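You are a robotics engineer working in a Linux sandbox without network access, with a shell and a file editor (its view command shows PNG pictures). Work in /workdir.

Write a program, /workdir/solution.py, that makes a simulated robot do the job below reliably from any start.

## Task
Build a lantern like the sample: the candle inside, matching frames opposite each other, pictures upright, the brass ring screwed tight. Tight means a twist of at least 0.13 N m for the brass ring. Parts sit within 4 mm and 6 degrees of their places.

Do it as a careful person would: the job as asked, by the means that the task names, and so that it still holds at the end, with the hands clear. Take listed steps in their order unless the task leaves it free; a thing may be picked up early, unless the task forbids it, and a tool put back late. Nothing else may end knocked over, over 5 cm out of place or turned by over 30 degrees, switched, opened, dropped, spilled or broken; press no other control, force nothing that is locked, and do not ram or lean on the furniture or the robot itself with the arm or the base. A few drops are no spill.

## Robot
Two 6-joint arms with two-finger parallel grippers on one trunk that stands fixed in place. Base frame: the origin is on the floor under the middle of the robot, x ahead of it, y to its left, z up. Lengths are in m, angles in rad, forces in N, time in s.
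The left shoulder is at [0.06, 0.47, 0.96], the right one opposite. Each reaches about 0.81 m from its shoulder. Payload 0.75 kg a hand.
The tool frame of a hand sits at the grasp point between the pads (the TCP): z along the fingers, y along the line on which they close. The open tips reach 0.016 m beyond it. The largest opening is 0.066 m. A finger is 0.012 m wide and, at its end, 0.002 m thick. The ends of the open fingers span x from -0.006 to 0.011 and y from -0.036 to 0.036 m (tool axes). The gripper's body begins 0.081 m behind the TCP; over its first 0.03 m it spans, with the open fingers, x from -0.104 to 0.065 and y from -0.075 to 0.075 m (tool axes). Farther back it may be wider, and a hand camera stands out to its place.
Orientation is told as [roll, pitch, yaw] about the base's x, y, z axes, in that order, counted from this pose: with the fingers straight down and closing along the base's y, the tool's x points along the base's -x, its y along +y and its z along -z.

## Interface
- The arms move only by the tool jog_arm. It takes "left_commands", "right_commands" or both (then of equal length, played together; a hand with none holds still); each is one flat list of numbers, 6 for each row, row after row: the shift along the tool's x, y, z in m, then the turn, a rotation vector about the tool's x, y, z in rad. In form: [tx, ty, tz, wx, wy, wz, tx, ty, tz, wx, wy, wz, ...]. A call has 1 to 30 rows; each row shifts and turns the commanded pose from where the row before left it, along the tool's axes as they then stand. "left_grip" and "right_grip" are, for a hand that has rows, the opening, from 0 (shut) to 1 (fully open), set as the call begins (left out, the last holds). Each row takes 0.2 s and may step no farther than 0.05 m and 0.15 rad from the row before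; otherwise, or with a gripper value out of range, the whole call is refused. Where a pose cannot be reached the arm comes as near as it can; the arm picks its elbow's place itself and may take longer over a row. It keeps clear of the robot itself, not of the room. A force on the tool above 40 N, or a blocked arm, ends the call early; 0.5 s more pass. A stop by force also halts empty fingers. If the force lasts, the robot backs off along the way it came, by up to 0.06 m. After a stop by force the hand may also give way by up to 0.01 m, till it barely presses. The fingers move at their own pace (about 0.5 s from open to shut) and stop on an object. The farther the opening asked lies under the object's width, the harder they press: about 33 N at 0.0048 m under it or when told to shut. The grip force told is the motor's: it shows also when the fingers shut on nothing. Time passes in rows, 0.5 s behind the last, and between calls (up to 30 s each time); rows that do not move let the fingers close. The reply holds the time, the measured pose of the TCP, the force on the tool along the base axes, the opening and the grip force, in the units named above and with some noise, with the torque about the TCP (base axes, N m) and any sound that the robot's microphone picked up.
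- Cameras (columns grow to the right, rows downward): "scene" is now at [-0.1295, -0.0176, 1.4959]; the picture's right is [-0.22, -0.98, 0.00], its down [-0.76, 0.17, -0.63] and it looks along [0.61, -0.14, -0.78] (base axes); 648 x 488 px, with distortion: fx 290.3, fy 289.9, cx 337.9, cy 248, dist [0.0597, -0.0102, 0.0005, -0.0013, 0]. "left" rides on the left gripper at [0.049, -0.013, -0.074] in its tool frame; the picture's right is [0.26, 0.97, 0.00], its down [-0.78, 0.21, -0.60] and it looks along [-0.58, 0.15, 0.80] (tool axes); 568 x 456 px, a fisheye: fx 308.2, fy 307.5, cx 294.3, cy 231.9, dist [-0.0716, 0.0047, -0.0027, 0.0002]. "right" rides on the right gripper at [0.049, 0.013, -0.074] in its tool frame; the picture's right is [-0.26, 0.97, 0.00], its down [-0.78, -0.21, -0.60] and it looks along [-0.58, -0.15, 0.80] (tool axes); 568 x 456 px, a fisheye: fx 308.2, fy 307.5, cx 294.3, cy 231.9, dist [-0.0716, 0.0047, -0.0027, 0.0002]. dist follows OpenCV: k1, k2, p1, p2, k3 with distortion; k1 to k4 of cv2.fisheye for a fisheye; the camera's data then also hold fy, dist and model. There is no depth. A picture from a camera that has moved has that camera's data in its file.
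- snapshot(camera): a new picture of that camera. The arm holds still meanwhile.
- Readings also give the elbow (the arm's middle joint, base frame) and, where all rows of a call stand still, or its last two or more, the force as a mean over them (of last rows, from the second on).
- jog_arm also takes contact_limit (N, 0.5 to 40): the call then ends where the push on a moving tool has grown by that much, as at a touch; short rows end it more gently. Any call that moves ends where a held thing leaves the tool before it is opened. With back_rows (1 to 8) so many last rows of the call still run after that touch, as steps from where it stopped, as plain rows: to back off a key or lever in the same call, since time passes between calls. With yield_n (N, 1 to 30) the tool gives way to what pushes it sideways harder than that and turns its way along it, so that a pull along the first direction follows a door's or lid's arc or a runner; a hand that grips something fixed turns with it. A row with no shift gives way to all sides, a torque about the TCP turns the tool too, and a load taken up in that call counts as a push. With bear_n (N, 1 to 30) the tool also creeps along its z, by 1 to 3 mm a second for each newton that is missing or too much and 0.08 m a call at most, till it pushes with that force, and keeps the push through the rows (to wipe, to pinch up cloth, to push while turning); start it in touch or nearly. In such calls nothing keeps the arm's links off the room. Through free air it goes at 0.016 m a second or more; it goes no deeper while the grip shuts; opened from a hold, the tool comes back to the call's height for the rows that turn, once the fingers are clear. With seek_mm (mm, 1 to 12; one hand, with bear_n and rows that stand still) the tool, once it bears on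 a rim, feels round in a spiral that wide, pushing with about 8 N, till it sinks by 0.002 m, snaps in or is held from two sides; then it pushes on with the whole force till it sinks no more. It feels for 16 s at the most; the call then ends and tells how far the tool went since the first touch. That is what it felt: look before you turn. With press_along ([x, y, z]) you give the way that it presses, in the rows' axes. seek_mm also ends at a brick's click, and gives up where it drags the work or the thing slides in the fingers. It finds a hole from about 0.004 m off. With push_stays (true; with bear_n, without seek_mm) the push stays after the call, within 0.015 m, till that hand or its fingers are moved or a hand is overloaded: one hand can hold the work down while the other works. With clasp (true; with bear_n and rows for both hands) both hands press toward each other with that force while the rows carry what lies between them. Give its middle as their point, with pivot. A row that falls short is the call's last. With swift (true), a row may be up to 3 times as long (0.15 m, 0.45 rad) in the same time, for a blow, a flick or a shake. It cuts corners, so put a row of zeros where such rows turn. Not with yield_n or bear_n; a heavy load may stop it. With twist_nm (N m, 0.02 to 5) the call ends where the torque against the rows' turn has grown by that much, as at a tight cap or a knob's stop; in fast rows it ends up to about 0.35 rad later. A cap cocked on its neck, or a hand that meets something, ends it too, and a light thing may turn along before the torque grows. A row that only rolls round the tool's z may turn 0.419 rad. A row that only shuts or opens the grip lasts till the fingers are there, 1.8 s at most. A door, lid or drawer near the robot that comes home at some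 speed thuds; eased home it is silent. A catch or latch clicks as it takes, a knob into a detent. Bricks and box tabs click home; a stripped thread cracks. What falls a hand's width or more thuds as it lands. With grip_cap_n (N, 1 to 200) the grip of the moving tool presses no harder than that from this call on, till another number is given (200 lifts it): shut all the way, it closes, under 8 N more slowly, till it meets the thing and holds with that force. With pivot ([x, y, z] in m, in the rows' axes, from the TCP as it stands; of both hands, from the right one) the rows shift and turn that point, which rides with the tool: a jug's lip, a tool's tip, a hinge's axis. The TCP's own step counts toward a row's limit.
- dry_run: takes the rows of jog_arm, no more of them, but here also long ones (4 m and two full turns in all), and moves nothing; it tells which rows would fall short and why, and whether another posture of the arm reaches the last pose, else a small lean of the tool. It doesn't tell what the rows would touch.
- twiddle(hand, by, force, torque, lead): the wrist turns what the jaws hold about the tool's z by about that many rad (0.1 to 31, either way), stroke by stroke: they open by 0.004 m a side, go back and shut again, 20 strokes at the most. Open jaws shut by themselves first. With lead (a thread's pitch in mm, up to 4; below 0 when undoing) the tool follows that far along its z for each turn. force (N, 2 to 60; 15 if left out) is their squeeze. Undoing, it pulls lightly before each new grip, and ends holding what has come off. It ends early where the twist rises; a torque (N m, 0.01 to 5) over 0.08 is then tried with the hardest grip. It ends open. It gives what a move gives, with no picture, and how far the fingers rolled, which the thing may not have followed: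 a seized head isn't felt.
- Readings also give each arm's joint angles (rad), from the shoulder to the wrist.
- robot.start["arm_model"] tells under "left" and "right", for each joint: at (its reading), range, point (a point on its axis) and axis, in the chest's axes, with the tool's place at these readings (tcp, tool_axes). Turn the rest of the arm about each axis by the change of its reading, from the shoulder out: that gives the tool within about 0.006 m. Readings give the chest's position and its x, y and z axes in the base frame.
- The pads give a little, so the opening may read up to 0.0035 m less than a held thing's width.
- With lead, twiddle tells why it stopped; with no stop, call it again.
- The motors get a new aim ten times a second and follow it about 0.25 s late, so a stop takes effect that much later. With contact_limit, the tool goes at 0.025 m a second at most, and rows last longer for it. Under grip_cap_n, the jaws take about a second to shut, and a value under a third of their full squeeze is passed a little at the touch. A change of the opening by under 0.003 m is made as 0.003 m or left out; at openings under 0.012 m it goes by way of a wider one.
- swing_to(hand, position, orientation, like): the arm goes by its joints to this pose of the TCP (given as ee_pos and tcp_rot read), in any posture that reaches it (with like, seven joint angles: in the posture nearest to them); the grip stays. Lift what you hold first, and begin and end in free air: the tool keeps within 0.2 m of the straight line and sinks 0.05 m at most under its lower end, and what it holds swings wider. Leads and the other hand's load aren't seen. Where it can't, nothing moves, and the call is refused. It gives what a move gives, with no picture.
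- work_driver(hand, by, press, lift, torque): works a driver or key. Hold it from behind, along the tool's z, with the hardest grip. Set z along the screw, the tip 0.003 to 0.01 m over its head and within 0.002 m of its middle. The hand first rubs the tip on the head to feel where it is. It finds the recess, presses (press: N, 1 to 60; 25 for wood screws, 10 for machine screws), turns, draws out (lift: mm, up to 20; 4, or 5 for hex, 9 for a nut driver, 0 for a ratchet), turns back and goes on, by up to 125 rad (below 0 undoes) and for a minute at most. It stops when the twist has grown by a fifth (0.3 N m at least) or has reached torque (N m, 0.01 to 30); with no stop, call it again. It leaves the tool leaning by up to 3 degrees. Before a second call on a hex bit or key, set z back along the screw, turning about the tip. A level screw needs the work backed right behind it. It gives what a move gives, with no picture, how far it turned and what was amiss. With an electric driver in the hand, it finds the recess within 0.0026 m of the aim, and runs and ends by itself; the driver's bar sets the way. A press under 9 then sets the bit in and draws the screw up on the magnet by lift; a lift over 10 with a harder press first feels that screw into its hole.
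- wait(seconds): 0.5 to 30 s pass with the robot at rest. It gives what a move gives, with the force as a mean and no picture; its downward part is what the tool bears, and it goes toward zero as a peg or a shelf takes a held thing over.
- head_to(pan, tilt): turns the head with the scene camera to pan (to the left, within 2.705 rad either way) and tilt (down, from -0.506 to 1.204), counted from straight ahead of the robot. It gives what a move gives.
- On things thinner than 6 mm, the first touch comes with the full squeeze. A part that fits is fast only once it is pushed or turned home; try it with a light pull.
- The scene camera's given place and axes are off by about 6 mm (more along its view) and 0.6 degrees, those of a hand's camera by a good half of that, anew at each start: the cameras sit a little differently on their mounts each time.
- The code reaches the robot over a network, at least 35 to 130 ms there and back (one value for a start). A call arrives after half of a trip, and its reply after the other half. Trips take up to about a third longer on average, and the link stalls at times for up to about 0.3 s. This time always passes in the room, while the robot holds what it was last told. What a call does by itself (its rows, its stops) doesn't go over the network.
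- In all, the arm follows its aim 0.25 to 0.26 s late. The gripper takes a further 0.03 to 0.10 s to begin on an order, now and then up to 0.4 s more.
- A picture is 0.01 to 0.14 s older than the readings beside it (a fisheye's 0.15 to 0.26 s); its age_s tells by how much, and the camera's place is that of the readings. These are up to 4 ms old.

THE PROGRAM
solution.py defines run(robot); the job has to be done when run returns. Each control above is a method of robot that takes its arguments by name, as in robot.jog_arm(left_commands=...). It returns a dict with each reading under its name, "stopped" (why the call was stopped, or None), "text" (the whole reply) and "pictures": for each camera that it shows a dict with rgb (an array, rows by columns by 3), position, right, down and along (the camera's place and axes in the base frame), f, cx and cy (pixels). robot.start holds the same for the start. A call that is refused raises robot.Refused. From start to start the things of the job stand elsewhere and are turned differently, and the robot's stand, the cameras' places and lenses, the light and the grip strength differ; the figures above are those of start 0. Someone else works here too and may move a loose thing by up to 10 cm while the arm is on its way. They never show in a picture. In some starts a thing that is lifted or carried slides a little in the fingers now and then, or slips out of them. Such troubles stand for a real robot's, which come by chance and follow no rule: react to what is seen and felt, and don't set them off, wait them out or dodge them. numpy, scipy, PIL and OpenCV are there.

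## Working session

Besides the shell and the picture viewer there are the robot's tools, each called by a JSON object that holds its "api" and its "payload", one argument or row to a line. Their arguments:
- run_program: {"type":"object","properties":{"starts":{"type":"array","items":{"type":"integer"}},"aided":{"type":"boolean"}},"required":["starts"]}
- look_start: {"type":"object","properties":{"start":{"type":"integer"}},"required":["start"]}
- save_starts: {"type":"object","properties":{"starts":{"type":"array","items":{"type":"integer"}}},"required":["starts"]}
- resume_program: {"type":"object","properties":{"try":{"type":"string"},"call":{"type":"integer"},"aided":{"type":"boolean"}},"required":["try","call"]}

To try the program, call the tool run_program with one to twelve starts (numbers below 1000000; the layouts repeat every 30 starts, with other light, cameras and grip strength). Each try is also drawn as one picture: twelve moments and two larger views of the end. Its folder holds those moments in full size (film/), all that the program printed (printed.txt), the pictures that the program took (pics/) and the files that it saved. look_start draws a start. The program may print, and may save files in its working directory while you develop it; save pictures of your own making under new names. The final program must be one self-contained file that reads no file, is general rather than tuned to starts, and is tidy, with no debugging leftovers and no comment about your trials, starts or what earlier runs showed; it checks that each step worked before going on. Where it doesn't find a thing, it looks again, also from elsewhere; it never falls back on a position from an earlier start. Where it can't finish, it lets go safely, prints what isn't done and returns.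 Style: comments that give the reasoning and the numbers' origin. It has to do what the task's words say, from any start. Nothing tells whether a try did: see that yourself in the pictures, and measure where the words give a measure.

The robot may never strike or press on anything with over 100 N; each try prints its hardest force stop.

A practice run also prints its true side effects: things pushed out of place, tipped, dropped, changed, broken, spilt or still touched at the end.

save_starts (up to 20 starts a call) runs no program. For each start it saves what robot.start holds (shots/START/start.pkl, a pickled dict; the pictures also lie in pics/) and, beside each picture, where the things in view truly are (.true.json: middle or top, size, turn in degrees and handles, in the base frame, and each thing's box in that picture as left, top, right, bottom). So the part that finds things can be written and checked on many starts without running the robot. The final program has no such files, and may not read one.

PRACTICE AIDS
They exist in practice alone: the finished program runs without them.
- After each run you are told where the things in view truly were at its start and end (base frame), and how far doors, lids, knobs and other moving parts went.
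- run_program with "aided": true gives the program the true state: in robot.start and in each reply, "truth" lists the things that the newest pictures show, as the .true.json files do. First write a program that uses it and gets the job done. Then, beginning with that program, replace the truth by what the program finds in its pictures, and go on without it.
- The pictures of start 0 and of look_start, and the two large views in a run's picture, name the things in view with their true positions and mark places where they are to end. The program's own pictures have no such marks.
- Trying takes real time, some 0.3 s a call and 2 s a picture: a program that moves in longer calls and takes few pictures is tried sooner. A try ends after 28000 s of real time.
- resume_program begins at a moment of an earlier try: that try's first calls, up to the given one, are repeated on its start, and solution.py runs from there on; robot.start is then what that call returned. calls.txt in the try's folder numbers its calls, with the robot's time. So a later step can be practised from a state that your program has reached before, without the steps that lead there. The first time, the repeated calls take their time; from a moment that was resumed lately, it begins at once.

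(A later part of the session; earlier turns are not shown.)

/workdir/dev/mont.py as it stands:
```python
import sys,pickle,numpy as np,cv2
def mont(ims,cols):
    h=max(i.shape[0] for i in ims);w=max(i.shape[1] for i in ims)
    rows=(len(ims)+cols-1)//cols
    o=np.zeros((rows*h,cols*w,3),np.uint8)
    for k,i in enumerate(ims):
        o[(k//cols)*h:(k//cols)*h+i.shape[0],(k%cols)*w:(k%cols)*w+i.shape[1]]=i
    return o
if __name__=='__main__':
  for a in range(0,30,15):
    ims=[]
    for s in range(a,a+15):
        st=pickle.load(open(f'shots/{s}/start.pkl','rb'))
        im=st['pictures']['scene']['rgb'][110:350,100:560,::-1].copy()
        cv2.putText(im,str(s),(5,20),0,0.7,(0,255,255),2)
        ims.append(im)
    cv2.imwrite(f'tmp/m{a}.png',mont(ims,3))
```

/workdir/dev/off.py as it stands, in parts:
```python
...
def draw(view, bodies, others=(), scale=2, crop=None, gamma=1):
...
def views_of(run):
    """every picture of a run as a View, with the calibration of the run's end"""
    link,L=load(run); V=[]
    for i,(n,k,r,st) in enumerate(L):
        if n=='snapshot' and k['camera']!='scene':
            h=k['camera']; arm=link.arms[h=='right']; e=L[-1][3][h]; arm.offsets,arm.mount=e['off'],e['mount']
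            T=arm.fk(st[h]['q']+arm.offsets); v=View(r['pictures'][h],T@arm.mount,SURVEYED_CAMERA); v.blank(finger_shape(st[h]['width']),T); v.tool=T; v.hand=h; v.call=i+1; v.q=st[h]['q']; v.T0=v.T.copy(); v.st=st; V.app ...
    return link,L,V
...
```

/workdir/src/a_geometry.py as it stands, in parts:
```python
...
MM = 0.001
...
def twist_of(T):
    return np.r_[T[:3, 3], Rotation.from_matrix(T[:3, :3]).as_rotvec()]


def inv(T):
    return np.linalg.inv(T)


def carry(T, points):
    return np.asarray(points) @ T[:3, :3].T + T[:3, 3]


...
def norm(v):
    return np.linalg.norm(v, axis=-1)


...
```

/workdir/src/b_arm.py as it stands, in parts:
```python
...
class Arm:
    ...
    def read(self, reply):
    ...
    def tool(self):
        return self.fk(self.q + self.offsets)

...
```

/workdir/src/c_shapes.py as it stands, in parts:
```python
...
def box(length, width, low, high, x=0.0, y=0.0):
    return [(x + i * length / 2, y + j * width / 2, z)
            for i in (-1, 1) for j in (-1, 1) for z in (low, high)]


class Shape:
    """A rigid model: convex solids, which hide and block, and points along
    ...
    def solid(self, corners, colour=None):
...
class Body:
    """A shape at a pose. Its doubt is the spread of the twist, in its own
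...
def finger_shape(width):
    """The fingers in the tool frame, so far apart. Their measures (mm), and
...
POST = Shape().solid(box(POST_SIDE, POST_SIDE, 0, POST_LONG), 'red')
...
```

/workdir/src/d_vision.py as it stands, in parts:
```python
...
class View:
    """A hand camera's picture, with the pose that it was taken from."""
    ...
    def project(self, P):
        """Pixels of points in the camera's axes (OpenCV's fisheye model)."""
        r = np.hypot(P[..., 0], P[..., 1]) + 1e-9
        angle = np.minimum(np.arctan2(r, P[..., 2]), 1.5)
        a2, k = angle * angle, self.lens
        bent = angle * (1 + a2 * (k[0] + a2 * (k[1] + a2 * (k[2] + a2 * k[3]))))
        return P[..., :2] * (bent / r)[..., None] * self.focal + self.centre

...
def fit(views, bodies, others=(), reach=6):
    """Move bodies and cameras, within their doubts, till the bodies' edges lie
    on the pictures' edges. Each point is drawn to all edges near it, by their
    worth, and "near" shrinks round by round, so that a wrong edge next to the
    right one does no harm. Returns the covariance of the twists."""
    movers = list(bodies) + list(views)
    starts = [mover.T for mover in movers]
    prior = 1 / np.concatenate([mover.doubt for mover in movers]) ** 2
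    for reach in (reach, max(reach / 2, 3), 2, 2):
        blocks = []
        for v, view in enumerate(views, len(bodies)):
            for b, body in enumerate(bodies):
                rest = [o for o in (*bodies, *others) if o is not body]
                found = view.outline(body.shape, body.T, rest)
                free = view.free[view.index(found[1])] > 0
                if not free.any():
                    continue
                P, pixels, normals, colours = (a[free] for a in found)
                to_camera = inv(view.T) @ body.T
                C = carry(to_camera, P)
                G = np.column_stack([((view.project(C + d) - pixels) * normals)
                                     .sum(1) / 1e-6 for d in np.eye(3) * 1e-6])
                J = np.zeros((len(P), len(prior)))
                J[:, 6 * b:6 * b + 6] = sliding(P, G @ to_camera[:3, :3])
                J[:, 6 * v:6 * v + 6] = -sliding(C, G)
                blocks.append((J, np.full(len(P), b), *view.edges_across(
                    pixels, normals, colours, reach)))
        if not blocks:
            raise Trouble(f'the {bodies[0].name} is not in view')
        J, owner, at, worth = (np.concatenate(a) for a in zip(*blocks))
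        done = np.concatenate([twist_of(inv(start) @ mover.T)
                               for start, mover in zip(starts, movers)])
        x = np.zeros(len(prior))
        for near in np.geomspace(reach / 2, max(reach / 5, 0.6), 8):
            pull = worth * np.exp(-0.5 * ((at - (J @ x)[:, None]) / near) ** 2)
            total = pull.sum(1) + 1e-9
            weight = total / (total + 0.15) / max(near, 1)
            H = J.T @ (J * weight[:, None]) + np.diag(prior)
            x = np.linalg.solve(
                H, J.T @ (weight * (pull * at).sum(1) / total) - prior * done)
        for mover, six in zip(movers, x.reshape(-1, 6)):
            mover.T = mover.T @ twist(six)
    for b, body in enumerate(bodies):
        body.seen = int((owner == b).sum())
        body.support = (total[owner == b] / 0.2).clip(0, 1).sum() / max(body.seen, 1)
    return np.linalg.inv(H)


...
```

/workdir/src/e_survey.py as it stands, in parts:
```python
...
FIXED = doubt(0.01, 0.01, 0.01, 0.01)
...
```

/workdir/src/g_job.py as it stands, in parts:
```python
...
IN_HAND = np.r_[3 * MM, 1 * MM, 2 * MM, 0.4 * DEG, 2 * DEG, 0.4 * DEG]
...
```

```bash
cd /workdir && for s in 9 10 12 3; do echo "== $s"; grep -v calib runs/011_start$s/notes.txt | cut -c1-260 | tail -32; done; cat dev/off.py dev/summ.py
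```

```text
== 9
[98] lifted [-0.38 -0.52  0.54] [ 0.7 -0.5 -3.6]
[102] sight 0.94 73 [  1.94   0.27   1.12  12.66 -19.63   1.62] 0.98 313 [ 0.   -0.74  0.63  0.8  -5.78  0.78]
[106] sight 0.92 74 [ 0.23  0.12  0.53  2.96 -6.66  0.7 ] 0.98 307 [-0.21 -0.08 -0.24  1.07 -1.24 -0.03]
[109] hover [-0.48 -0.42  2.01 -1.54  1.64  1.42]
[110] try 0 [ 0.1   0.1  -3.2   1.09 -1.29 -4.26]
[111] down [  1.18   0.52 -10.29   4.16  -3.24  -2.82]
[115] measure post 0.93 74 [-1.54 -0.25 -1.36 -8.25 -5.76 -1.88]
[115] final [-0.35  0.28  0.35 -4.1  -8.99 -4.73]
[115] ===== post left tilt 0
[119] rack 0.78 302
[119] measure post 0.93 74 [-1.47 -0.61  0.1  -1.07  6.21  2.4 ]
[122] take miss [-0.94  0.58  0.55 -0.31 -0.3  -1.4 ]
[123] width 0.0149 29.9
[124] lifted [ 1.    1.09 -1.23] [ 0.   0.6 -4.4]
[128] sight 0.94 71 [  2.04   0.54   0.6   14.55 -22.9   -0.22] 0.85 263 [-0.99  1.29 -0.78 -3.67  5.75 -0.64]
[132] sight 0.84 71 [-0.14 -0.21  0.6  -0.32 -3.2   1.67] 0.82 233 [-0.18 -0.66  0.   -1.71  3.76  1.54]
[135] hover [ 0.05 -0.81  1.29 -0.56  4.68 -5.55]
[136] try 0 [-0.52 -0.28 -4.05 -1.17  0.1   1.09]
[137] down [  0.89   0.55 -10.26   0.85  -3.13   1.05]
[141] measure post 0.99 74 [-2.66 -0.8  -1.65 -0.37 16.09 -0.04]
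[141] final [-1.76 -0.24  0.08  0.47 12.95  1.02]
[141] ===== post left tilt 0
[145] rack 0.81 472
[145] measure post 0.78 74 [ 0.81 -0.3  -0.63 -3.33 -2.39 -4.12]
[148] take miss [ 0.36 -0.26  0.92  1.34 -0.35  1.1 ]
[149] width 0.0149 30.0
[150] lifted [ 0.98  0.21 -0.29] [ 2.  -0.5 -2.9]
[151] no way left [0.4  0.13 0.91] [-0.79  0.5   1.36 -0.    1.28 -0.76] 38:load-board -> [0.21 0.06 0.92] [-1.22  0.34  1.59 -0.01  1.21  0.36] 25:load-platform
[151]     ['38:load-board', '45:hand-green frame', '38:hand-post', '27:load-post', '14:load-post', '9:load-post', '18:load-post', '38:load-base', '34:load-platform', '25:load-platform']
[151]     ['38:load-board', '41:load-white frame', '47:load-green frame', '42:load-post', '28:load-post', '14:load-post', '10:load-post', '18:load-post', '40:load-post', '39:load-platform', '24:load-platform', '25:load-platform']
[151]     ['38:load-board', '44:hand-green frame', '45:load-green frame', '53:load-board', '49:load-board', '48:load-board', '49:load-board', '53:load-board', '56:load-post', '61:load-post', '69:load-post', '78:load-post', '51:load-platform', '24:load-platform
[151] TROUBLE the left arm finds no free way
== 10
[5] first 0.9186276279955535 493 [ 0.5  -0.03  0.75]
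[27] first 0.9021291898606356 493 [ 0.49 -0.02  0.75]
[48] rack 0.7885958402820805 983 [0.45 0.21 0.75]
[53] measure base 0.99 296 [-0.18 -0.16  0.37  0.31  3.17  1.54]
[56] take miss [ 0.22 -1.28  0.44  2.13 -2.28  0.4 ]
[57] width 0.0234 30.3
[62] measure base 0.97 295 [-1.39 -0.6   0.68  3.06  0.6  -1.49]
[62] ===== post left tilt 15
[67] rack 0.79 467
[67] measure post 0.78 74 [-0.38  0.35  0.13 -5.08  1.37  6.62]
[70] take miss [-0.55 -1.68  0.46  2.6  -4.06  0.73]
[71] width 0.015 29.9
[72] lifted [-0.09  0.71 -1.19] [-0.2  0.4 -4.7]
[76] sight 0.9 72 [ -0.22  -1.     4.53   7.43 -48.11   1.77] 0.99 187 [0.34 0.58 0.24 5.7  1.38 0.22]
[76] TROUBLE a pose is out of reach of the left arm
== 12
[48] rack 0.7334223284470951 1084 [0.46 0.14 0.75]
[53] measure base 0.94 294 [ 0.21  0.19 -0.07  0.73  0.44  1.97]
[56] take miss [-0.26  0.07  0.55  1.35 -3.16 -0.37]
[57] width 0.0239 22.0
[62] measure base 0.93 296 [ -1.77  -0.89   0.39  -1.15  -5.12 -14.08]
[62] ===== post right tilt 20
[66] rack 0.81 704
[66] measure post 0.95 74 [-0.31 -0.03 -0.08 -7.1   0.05  1.72]
[69] take miss [-0.04 -0.58  0.47  5.06 -5.14  2.78]
[70] width 0.0149 21.5
[71] lifted [ 1.27 -0.12 -0.77] [-0.2  1.  -4. ]
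[75] sight 0.91 85 [-0.93  0.91  0.86  4.49 -2.38 -1.66] 0.95 321 [-0.12 -0.62 -0.05 -1.36 -0.09  2.83]
[79] sight 0.89 85 [-0.3   0.19 -0.27  2.78  4.56 -1.38] 0.93 299 [ 0.01  0.29  0.01  1.11  0.05 -1.05]
[82] hover [-0.84  0.45  2.17  1.57  2.7   0.53]
[83] try 0 [-0.15  0.12 -2.55 -0.01 -0.26  0.75]
[84] down [  0.2   -0.32 -13.01   2.2    1.57   2.76]
[88] measure post 0.85 74 [-1.92  1.3   0.62 -0.01 -4.2  99.99]
[88] final [ -1.72   0.98  -0.38   2.27  -2.74 102.74]
[88] ===== post left tilt 20
[93] rack 0.86 335
[93] measure post 0.94 74 [-1.49 -0.81  1.78  0.72 -0.55 -2.5 ]
[96] take miss [ 0.51 -0.31 -0.39  1.29  1.06 -1.36]
[97] width 0.0149 21.9
[98] lifted [-1.45 -0.16 -2.83] [ 0.2  0.3 -5. ]
[102] sight 0.97 72 [  2.11   0.35   1.92  19.24 -47.68  -0.64] 0.93 200 [-0.44  0.86  0.81  6.23 -0.72  0.39]
[106] sight 0.96 72 [ 0.03  0.03  0.35  1.76 -4.58 -0.23] 0.93 196 [ 0.3  -0.08 -0.01  2.58 -1.56 -0.4 ]
[109] hover [-0.44  0.12  3.35 -3.02  0.32 -0.08]
[110] try 0 [ 0.99  0.75  1.71  2.73 -2.98  0.43]
[111] try 1 [-0.55 -0.9  -2.08  0.23  0.28 -4.22]
[112] try 2 [ 0.49 -0.36 -2.37 -0.35  1.58 -0.21]
[113] down [ 0.84  0.27 -9.49  1.21 -2.08  1.45]
[114] TROUBLE a pose is out of reach of the left arm
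== 3
[101] sight 0.86 72 [ -1.42   0.52   5.62 -19.36 -29.06  -2.21] 0.8 227 [-0.01  0.28  0.83  6.72 -7.49  2.19]
[105] sight 0.89 72 [-0.06 -0.13  1.21 -5.74 -8.54 -1.2 ] 0.85 189 [ 0.27  0.19 -0.25  6.   -4.71  0.05]
[108] hover [0.17 0.46 1.39 3.67 0.16 0.58]
[109] try 0 [ 0.82  0.29 -4.14  3.9  -1.83 -1.19]
[110] down [  5.06  -1.61  -6.7   -2.72 -16.95  -5.45]
[114] measure post 0.87 74 [  -2.57    0.73   -5.3    -6.06   11.8  -104.14]
[114] final [   2.58   -0.89   -0.04   -7.86   -5.26 -109.66]
[114] ===== post right tilt 0
[118] rack 0.78 454
[118] measure post 0.9 74 [ 0.05 -0.33  0.11 -5.21 -2.61  3.18]
[121] take miss [ 0.59 -0.5  -0.11 -0.67 -1.57  2.59]
[122] width 0.0152 21.7
[123] lifted [-0.27  0.1   0.18] [-0.5 -0.4 -3.9]
[127] sight 0.88 71 [ -1.49   0.43   5.6  -20.52 -30.02  -2.11] 1.0 265 [ 0.53 -0.41 -0.09 -5.92  2.74 -4.47]
[131] sight 0.88 72 [ 0.08 -0.18  0.85 -5.07 -7.34 -0.64] 1.0 252 [-0.14  0.01 -0.01 -1.15  0.38 -0.16]
[134] hover [ 0.    0.62  1.9   0.94 -1.35  0.02]
[135] try 0 [ 0.26  0.09 -2.08  2.65 -2.39 -0.6 ]
[136] try 1 [ 0.25  0.18 -3.58  4.59 -2.3  -2.08]
[137] down [ 1.93 -0.8  -7.04 -0.34 -9.57 -1.92]
[141] measure post 1.0 74 [-2.08  1.59 -4.74  6.21 23.18 -0.71]
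[141] final [-0.1   0.8   0.2   5.9  13.6  -2.61]
[141] ===== post left tilt 10
[146] rack 0.94 76
[146] measure post 0.96 74 [-2.26 -1.75  0.9  -8.36  6.54 27.45]
[149] take miss [0.87 0.48 4.41 2.72 1.65 2.92]
[150] width 0.0152 22.1
[151] lifted [ 0.94 -0.38  4.35] [-0.3 -0.7 -3.7]
[152] no way left [ 0.42 -0.01  0.91] [-0.89  0.88  0.68 -0.1   1.46  0.7 ] 35:load-board -> [ 0.23 -0.08  0.92] [-1.25  0.73  0.93 -0.06  1.33  0.34] 38:load-base
[152]     ['35:load-board', '42:load-base', '33:load-post', '17:load-post', '37:hand-post', '38:load-base']
[152]     ['35:load-board', '36:load-green frame', '42:hand-board', '39:load-post', '19:load-post', '56:load-post', '46:load-platform', '38:load-base']
[152]     ['35:load-board', '34:load-green frame', '21:load-green frame', '60:load-green frame', '68:load-green frame', '45:load-board', '61:load-board', '83:load-post', '42:load-post', '42:hand-post']
[152] TROUBLE the left arm finds no free way
# offline helpers: loads the production code
import glob, pickle, sys, time, json
sys.path.insert(0,'/workdir/dev')
for f in sorted(glob.glob('/workdir/src/[a-z]_*.py')): exec(compile(open(f).read(), f, 'exec'))
from mont import mont
np.set_printoptions(precision=2, suppress=True, linewidth=170)
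class Fake:
    def __init__(s, st): s.start=st
def load(run):
    st,L=pickle.load(open(f'/workdir/runs/{run}/log.pkl','rb')); return Link(Fake(st)),L
def draw(view, bodies, others=(), scale=2, crop=None, gamma=1):
    im=(255*((view.rgb-6).clip(0,255)/255)**gamma).astype(np.uint8)[...,::-1].copy()
    e=cv2.morphologyEx(view.free,cv2.MORPH_GRADIENT,np.ones((2,2)))>0; im[e]=(255,0,255)
    im=cv2.resize(im,None,fx=scale,fy=scale,interpolation=cv2.INTER_CUBIC); U=[]
    for b in bodies:
        P,u,n,c=view.outline(b.shape,b.T,[o for o in (*bodies,*others) if o is not b]); U.append(u)
        for p in u: cv2.circle(im,tuple(int(v) for v in ((p+.5)*scale-.5)*16),max(10,5*scale),(255,255,0),-1,cv2.LINE_AA,4)
    if crop:
        U=np.vstack(U); c=((U.min(0)+U.max(0))/2*scale).astype(int); h=crop//2
        im=cv2.copyMakeBorder(im,crop,crop,crop,crop,0); c=c.clip(0,int(568*scale))+crop; im=im[c[1]-h:c[1]+h,c[0]-h:c[0]+h]
    return im
def truth_of(s):
    th={}
    for c in ['scene','left','right']:
        for t in json.load(open(f'/workdir/shots/{s%30}/pics/000_{c}.true.json'))['things']: th[(t['name'],tuple(t.get('centre',())))]=t
    return list(th.values())
def one(s,name): return [t for t in truth_of(s) if t['name']==name][0]
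def mkview(arm,p,dbt=None,width=.066):
    q=arm.ik(camera_pose(p)@inv(arm.told_mount)); T=arm.fk(q+arm.offsets)
    v=View(p,T@arm.mount,SURVEYED_CAMERA if dbt is None else dbt); v.blank(finger_shape(width),T); v.q=q; v.tool=T
    return v
def calib008(s,verbose=False):
    link,L=load(f'008_start{s}'); t=one(s,'lantern base'); sv=Survey(link.arms)
    b=Body('base',BASE,standing([*t['centre'][:2],TABLE],t['yaw']*DEG),FIXED); V={}
    for h in ('right','left'):
        pics=[r['pictures'][h] for n,k,r,_ in L if n=='snapshot' and k['camera']==h]; arm=link.arms[h=='right']
        for p in pics[1:8]:
            v=mkview(arm,p,RAW_CAMERA); T0=v.T; cov=find([v],b,.04,np.array([-5,0,5])*DEG)
            if not sv.places: sv.new_place(b.T)
            t0=time.time(); sv.add(arm,v.q,inv(b.T)@v.T,cov[6:,6:]); b.T=sv.base()
            if verbose: print(h,f'{time.time()-t0:.2f}s',(b.T[:2,3]-t['centre'][:2])*1e3,np.sqrt(np.diag(cov))[6:]*1e3)
        V[h]=[mkview(arm,p) for p in pics]
    return link,L,sv,V
def views_of(run):
    """every picture of a run as a View, with the calibration of the run's end"""
    link,L=load(run); V=[]
    for i,(n,k,r,st) in enumerate(L):
        if n=='snapshot' and k['camera']!='scene':
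            h=k['camera']; arm=link.arms[h=='right']; e=L[-1][3][h]; arm.offsets,arm.mount=e['off'],e['mount']
            T=arm.fk(st[h]['q']+arm.offsets); v=View(r['pictures'][h],T@arm.mount,SURVEYED_CAMERA); v.blank(finger_shape(st[h]['width']),T); v.tool=T; v.hand=h; v.call=i+1; v.q=st[h]['q']; v.T0=v.T.copy(); v.st=st; V.append(v)
    return link,L,V
def TT(t,z): return standing([*t['centre'][:2],z],t['yaw']*DEG)
import json,pickle,numpy as np
def things(s):
    th={}
    for c in ['scene','left','right']:
        for t in json.load(open(f'shots/{s}/pics/000_{c}.true.json'))['things']:
            k=(t['name'],tuple(t.get('centre',())))
            if k not in th: th[k]=t
    return list(th.values())
if __name__=='__main__':
  names=set()
  for s in range(30):
    T=things(s)
    for t in T:
        if t['name'] not in names: names.add(t['name']); print(t)
  for n in ['brass ring','cream candle','lantern base','lantern parts tray','lantern roof','slotted board']:
    print(n)
    for s in range(30):
        for t in things(s):
            if t['name']==n: print('  ',s,t['centre'],t['yaw'],t['tilt'],t['foot_top_z'] if n=='brass ring' else '',end=';')
    print()
```

View /workdir/start0/pics/000_scene.png

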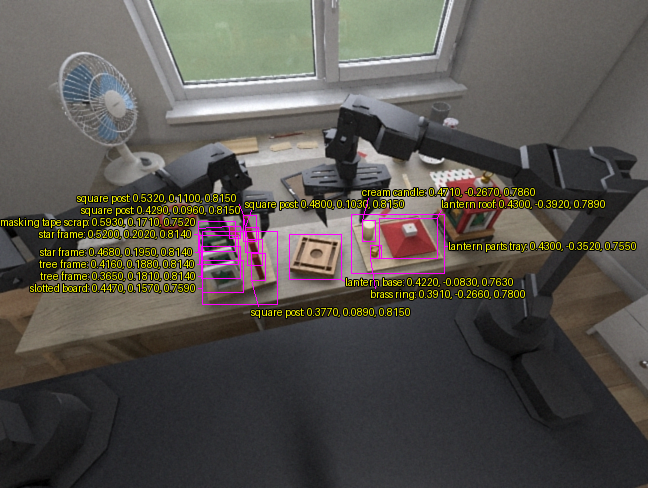

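```bash
cd /workdir && cat > tmp/v1.py <<'E'
exec(open('/workdir/dev/off.py').read())
ims=[]
for run,call in (('011_start3',127),('011_start10',76),('011_start12',75),('011_start9',102)):
    link,L,V=views_of(run)
    v=[v for v in V if v.call==call][0]; v.free[:]=1
    st=v.st[v.hand]; b=Body('post',POST,v.tool@st['hold'],IN_HAND)
    v.near=[Body('f',finger_shape(st['width']+.002),v.tool)]
    a=draw(v,[b],scale=3,crop=480,gamma=.6); T0=b.T; v.doubt=FIXED
    fit([v],[b],(),10); print(twist_of(inv(T0)@b.T)*1e3, b.support)
    ims+= [a,draw(v,[b],scale=3,crop=480,gamma=.6)]
cv2.imwrite('tmp/a.png',np.vstack([np.hstack(ims[0::2]),np.hstack(ims[1::2])]))
E
python3 tmp/v1.py
```

```text
[ -1.49   0.43   5.6  -20.52 -30.02  -2.11] 0.8761806284117925
[ -0.22  -1.     4.53   7.43 -48.11   1.77] 0.9047155764767523
[-0.93  0.91  0.86  4.49 -2.38 -1.66] 0.9101036091490561
[  1.94   0.27   1.12  12.66 -19.63   1.62] 0.9394731339251907
```

View /workdir/tmp/a.png

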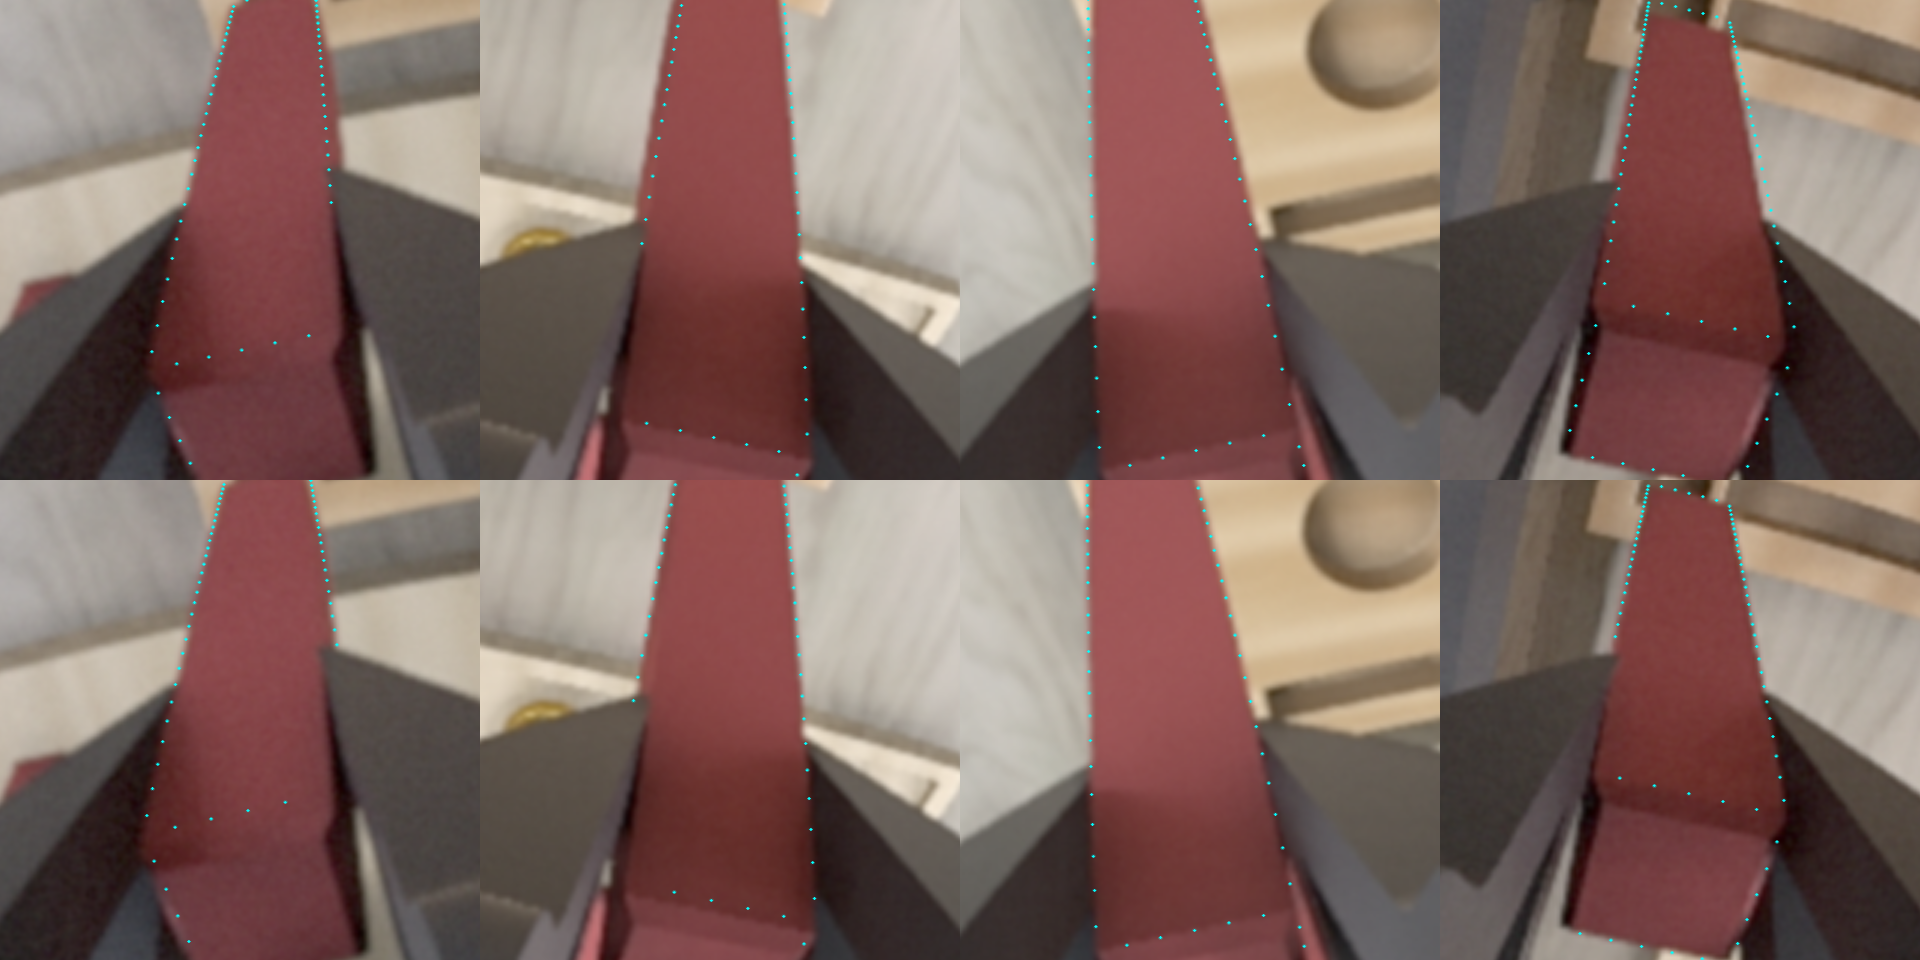

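```bash
cd /workdir && cat > tmp/v2.py <<'E'
exec(open('/workdir/dev/off.py').read())
ims=[]
for run in ('010_start10','010_start11','010_start5'):
    link,L,V=views_of(run)
    for v in V:
        o='left' if v.hand=='right' else 'right'
        if v.hand=='right' and .012<v.st[o]['width']<.017 and len(ims)<8:
            T=v.st[o]['tool']@v.st[o]['hold']
            for z in (0.005,):
                p=v.project(carry(inv(v.T)@T,np.array([0,0,z]))); d=norm(carry(inv(v.T)@T,np.array([0,0,z])))
                im=(255*((v.rgb-6).clip(0,255)/255)**.7).astype(np.uint8)[...,::-1]
                x,y=p.astype(int); 
                if 40<x<520 and 40<y<410:
                    ims.append(cv2.resize(im[y-40:y+40,x-40:x+40],None,fx=5,fy=5,interpolation=cv2.INTER_CUBIC)); print(run,v.call,d)
ims=(ims*8)[:8]
cv2.imwrite('tmp/a.png',np.vstack([np.hstack(ims[:4]),np.hstack(ims[4:8])]))
E
python3 tmp/v2.py
```

```text
010_start10 79 0.2760200079476469
010_start10 86 0.28644954900647035
010_start11 79 0.2918941671584479
010_start11 86 0.2957689848539268
010_start5 79 0.28695651064765726
010_start5 86 0.2978551831698256
010_start5 112 0.2743908770942262
010_start5 119 0.2839867527120525
```

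View /workdir/tmp/a.png

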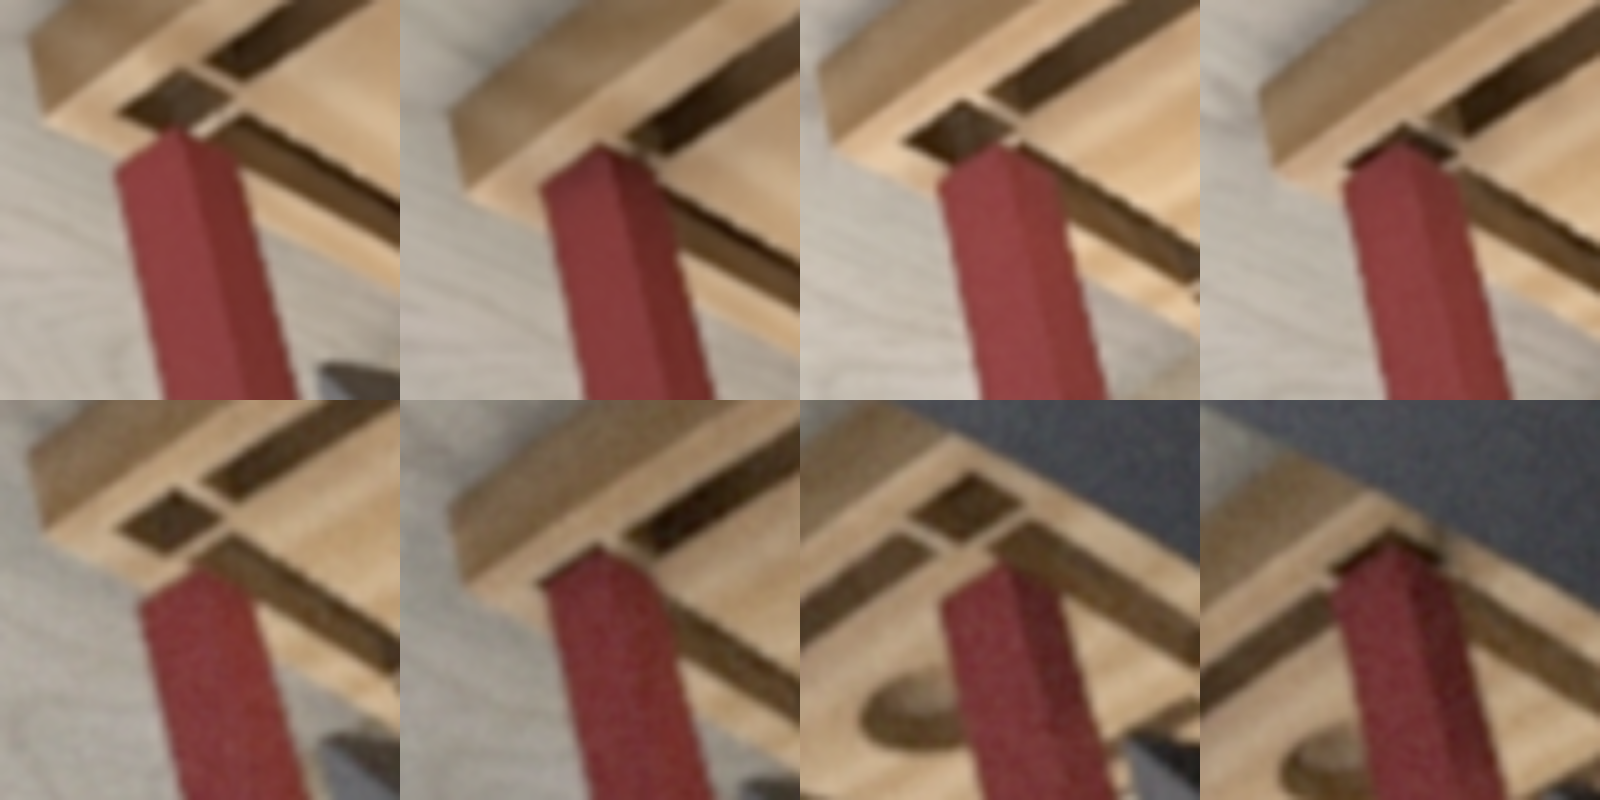

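```bash
cd /workdir && cat dev/tune.py; cat > tmp/v3.py <<'E'
exec(open('/workdir/dev/off.py').read())
ims=[]
def post(ci,ch):
    return Shape().solid(box(.016-2*ci,.016-2*ci,0,.116)+box(.016,.016,ch,.116-ch),'red')
for run in ('011_start3','011_start9','010_start5','010_start11'):
    link,L,V=views_of(run); n=0
    for v in V:
        st=v.st[v.hand]
        if .012<st['width']<.017 and n<6:
            n+=1
            if n%2==0: continue
            T=v.tool@st['hold']; p=v.project(carry(inv(v.T)@T,np.array([0,0,.114]))); x,y=p.astype(int)
            im=(255*((v.rgb-6).clip(0,255)/255)**.55).astype(np.uint8)[...,::-1]; im=cv2.copyMakeBorder(im,60,60,60,60,0)
            ims.append(cv2.resize(im[y+10:y+110,x+10:x+110],None,fx=4,fy=4,interpolation=cv2.INTER_CUBIC)); print(run,v.call,p)
ims=(ims*8)[:8]
cv2.imwrite('tmp/a.png',np.vstack([np.hstack(ims[:4]),np.hstack(ims[4:8])]))
E
python3 tmp/v3.py
```

```text
def tune(name,make,x,lo,hi,groups,dbt,steps=(2,1,.5,.25),**k):
    """groups: list of (T, views)"""
    x=np.array(x,float); bs=[]; ims=[]
    for T,views in groups:
        b=Body(name,make(*x*MM),T,dbt); find(views,b,.012,np.array([-4,0,4])*DEG,reach=8); bs.append(b)
    def score(x,keep=False):
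        sh=make(*x*MM); s=0; n_=0
        for (T,views),b in zip(groups,bs):
            T0=b.T; b.shape=sh
            for v in views: v.T=v.T0.copy()
            b.T=standing([*b.T[:2,3],T[2,3]],0)@np.block([[b.T[:3,:3],np.zeros((3,1))],[np.zeros((1,3)),1]])
            fit(views,[b],reach=6)
            for v in views:
                Pp,u,n,c=v.outline(sh,b.T); f=v.free[v.index(u)]>0; at,w=v.edges_across(u[f],n[f],c[f],5)
                e=((w/.2).clip(0,1)/(1+(at/1.0)**2)).max(1); s+=np.mean([e[c[f]==cc].mean() for cc in set(c[f])]); n_+=1
            if not keep: b.T=T0
        return s/n_
    best=score(x,True)
    for st in steps:
        for rep in range(2):
            for i in range(len(x)):
                for d in (st,-st):
                    y=x.copy(); y[i]+=d
                    if not lo[i]<=y[i]<=hi[i]: continue
                    s=score(y)
                    if s>best+1e-4: x=y; best=score(x,True); break
    print(name,x,score(x,True))
    for (T,views),b in zip(groups,bs):
        print('   ',(b.T[:3,3]-T[:3,3])*1e3,round(b.support,2),[(twist_of(inv(v.T0)@v.T)*1e3).round(1).tolist() for v in views[:2]]); ims+=[draw(v,[b],gamma=.7,**k) for v in views]
    return ims
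011_start3 75 [286.47 253.54]
011_start3 101 [284.81 246.87]
011_start3 127 [285.02 250.32]
011_start9 76 [291.46 229.68]
011_start9 102 [292.17 227.48]
011_start9 128 [289.35 239.52]
010_start5 77 [279.28 233.96]
010_start5 110 [283.82 233.74]
010_start5 139 [285.75 232.43]
010_start11 77 [286.47 232.08]
```

View /workdir/tmp/a.png

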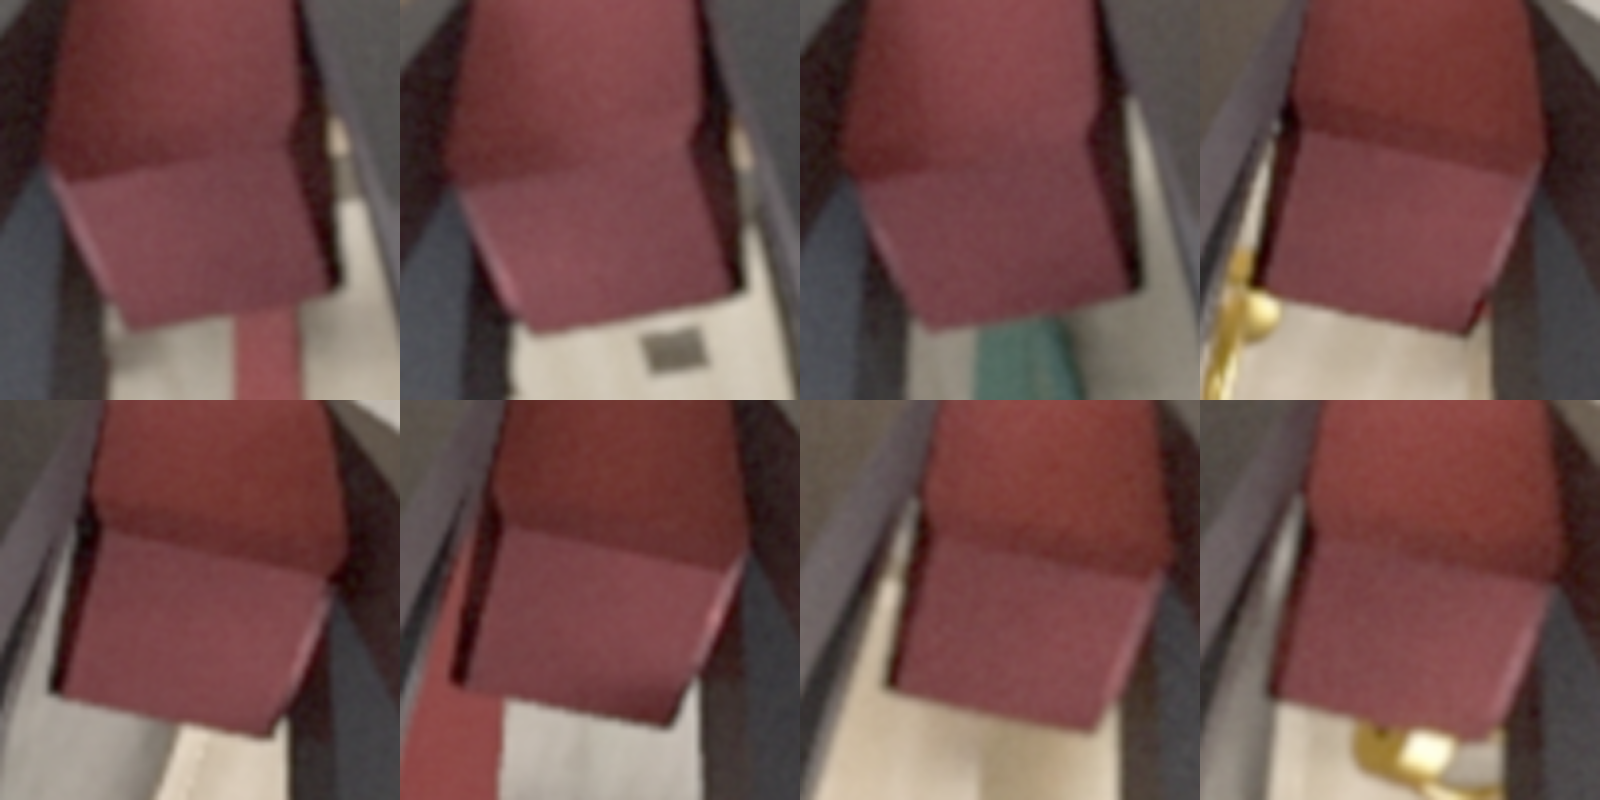

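```bash
cd /workdir && cat > tmp/v3.py <<'E'
exec(open('/workdir/dev/off.py').read())
def post(w,ci,ch):
    return Shape().solid(box(w-2*ci,w-2*ci,0,.116)+box(w,w,ch,.116-ch),'red')
S=[]
for run in ('011_start3','011_start9','011_start10','011_start12'):
    link,L,V=views_of(run); n=0
    for v in V:
        st=v.st[v.hand]
        if .012<st['width']<.017:
            n+=1
            if n%2==0: continue
            v.free=View(L[v.call-1][2]['pictures'][v.hand],v.T,FIXED).free; v.doubt=FIXED; v.near=[Body('f',finger_shape(st['width']+.002),v.tool)]
            S.append((v,v.tool@st['hold']))
for w,ci,ch in ((16,.01,.01),(16,1,1),(16,1.2,1.2),(16,1,2),(16.2,1,1),(15.8,1,1)):
    sh=post(w*MM,ci*MM,ch*MM); R=[]
    for v,T in S:
        b=Body('post',sh,T,IN_HAND); fit([v],[b],(),10); fit([v],[b],(),5); R.append(np.r_[twist_of(inv(T)@b.T)*1e3,b.support])
    R=np.array(R); print(w,ci,ch,'z',R[:,2],'x',R[:,0],R[:,6].mean())
E
python3 tmp/v3.py
```

```text
16 0.01 0.01 z [6.72 8.64 6.13 0.56 1.33 0.89 5.53 0.62 2.18] x [-1.79 -1.86 -1.47  1.14  1.97  2.06 -0.58 -0.95  2.12] 0.891114738343239
16 1 1 z [6.79 1.95 7.02 1.79 2.43 0.39 6.45 1.93 2.74] x [-2.1  -0.6  -1.81  0.8   1.63  1.78 -1.07 -1.78  1.57] 0.8547895082471206
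16 1.2 1.2 z [4.7  2.09 7.25 1.43 1.87 1.05 6.77 1.89 2.87] x [-1.65 -0.69 -1.88  0.76  1.56  1.68 -1.22 -1.75  1.42] 0.8563017021154796
16 1 2 z [1.04 1.43 1.55 0.54 0.91 0.44 6.86 2.   3.7 ] x [-0.84 -0.83 -0.93  0.65  1.54  1.59 -1.54 -2.15  0.89] 0.8542351727555632
16.2 1 1 z [ 6.03  1.2   6.24  0.92  1.53 -0.5   5.69  1.33  2.13] x [-1.78 -0.31 -1.5   1.13  1.96  2.13 -0.7  -1.43  1.96] 0.8534615378544669
15.8 1 1 z [7.27 2.63 2.39 2.47 3.28 1.19 7.24 2.53 3.31] x [-2.45 -0.86 -1.09  0.44  1.3   1.38 -1.49 -2.18  1.09] 0.836479082822675
```

```bash
cd /workdir && python3 - <<'E'
import re
p='src/d_vision.py'; s=open(p).read()
s=s.replace('''    right one does no harm. Returns the covariance of the twists."""
    movers = list(bodies) + list(views)
    starts = [mover.T for mover in movers]
    prior = 1 / np.concatenate([mover.doubt for mover in movers]) ** 2
''','''    right one does no harm. A last unknown takes up the 0.3 px by which blur
    shifts all edges in or out. Returns the covariance of the twists."""
    movers = list(bodies) + list(views)
    starts = [mover.T for mover in movers]
    prior = 1 / np.concatenate([mover.doubt for mover in movers] + [[0.3]]) ** 2
''')
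s=s.replace('''                J = np.zeros((len(P), len(prior)))
''','''                J = np.zeros((len(P), len(prior)))
                J[:, -1] = 1
''')
s=s.replace('''                               for start, mover in zip(starts, movers)])
''','''                               for start, mover in zip(starts, movers)] + [[0]])
''')
s=s.replace("zip(movers, x.reshape(-1, 6))","zip(movers, x[:-1].reshape(-1, 6))")
s=s.replace("    return np.linalg.inv(H)\n","    return np.linalg.inv(H)[:-1, :-1]\n")
open(p,'w').write(s)
E
sed -i 's/for w,ci,ch in .*/for w,ci,ch in ((16,.01,.01),(16,1,1),(16,1,1.5),(16,1,2),(16,.8,2),(16,1,2.5),(16,1,3),(16,1.2,2)):/' tmp/v3.py; python3 tmp/v3.py
```

```text
16 0.01 0.01 z [6.17 0.84 5.96 0.28 1.09 0.65 5.08 0.41 1.93] x [-1.48 -0.08 -1.39  1.33  2.11  2.21 -0.33 -0.75  2.35] 0.8923269044975074
16 1 1 z [ 4.06  1.63  1.38  1.42  0.08 -0.36  6.26  1.72  2.57] x [-1.22 -0.46 -0.61  0.92  2.2   2.23 -0.96 -1.61  1.71] 0.8358062480562587
16 1 1.5 z [ 4.42  1.24  1.21 -0.27  0.19 -0.27  6.41  1.7   3.39] x [-1.39 -0.51 -0.7   1.25  2.1   2.04 -1.17 -1.7   1.27] 0.8570712243007447
16 1 2 z [ 1.03  1.17  1.12 -0.14  0.17 -0.14  6.97  2.05  3.73] x [-0.84 -0.67 -0.77  1.02  1.95  1.95 -1.64 -2.2   0.84] 0.8567503469999469
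16 0.8 2 z [ 0.32  2.08  6.9  -0.33 -0.07 -0.9   6.88  1.79  3.63] x [-0.64 -0.79 -2.01  0.98  1.92  2.1  -1.59 -2.09  0.89] 0.8393275593365168
16 1 2.5 z [ 4.77  2.    1.32 -0.07  0.3  -0.31  6.59  2.01  3.96] x [-1.7  -0.94 -0.95  0.73  1.62  1.84 -1.57 -2.31  0.52] 0.8411968866273822
16 1 3 z [ 4.53  1.52  1.41  0.22  0.46 -0.08  5.11  2.02  3.41] x [-1.82 -0.95 -1.1   0.59  1.5   1.52 -1.19 -2.52  0.62] 0.8293106444102977
16 1.2 2 z [4.45 1.67 1.46 0.98 1.43 0.93 7.12 2.42 3.88] x [-1.53 -0.81 -0.86  0.74  1.64  1.69 -1.71 -2.33  0.8 ] 0.863466648113643
```

```bash
cd /workdir && cat >> tmp/v3.py <<'E'
sh=post(.016,.001,.002); ims=[]
for v,T in (S[6],S[8],S[0]):
    b=Body('post',sh,T,IN_HAND); a=draw(v,[b],scale=3,gamma=.6); fit([v],[b],(),10); fit([v],[b],(),5); c=draw(v,[b],scale=3,gamma=.6)
    ims+=[a[150:1050,700:1030],c[150:1050,700:1030]]
cv2.imwrite('tmp/a.png',np.hstack(ims))
E
sed -i 's/for w,ci,ch in .*/for w,ci,ch in ((16,1,2),):/' tmp/v3.py; python3 tmp/v3.py
```

```text
16 1 2 z [ 1.03  1.19  1.34 -0.14  0.18 -0.15  6.97  2.06  3.73] x [-0.84 -0.67 -0.82  1.02  1.94  1.96 -1.65 -2.2   0.84] 0.855745749058018
```

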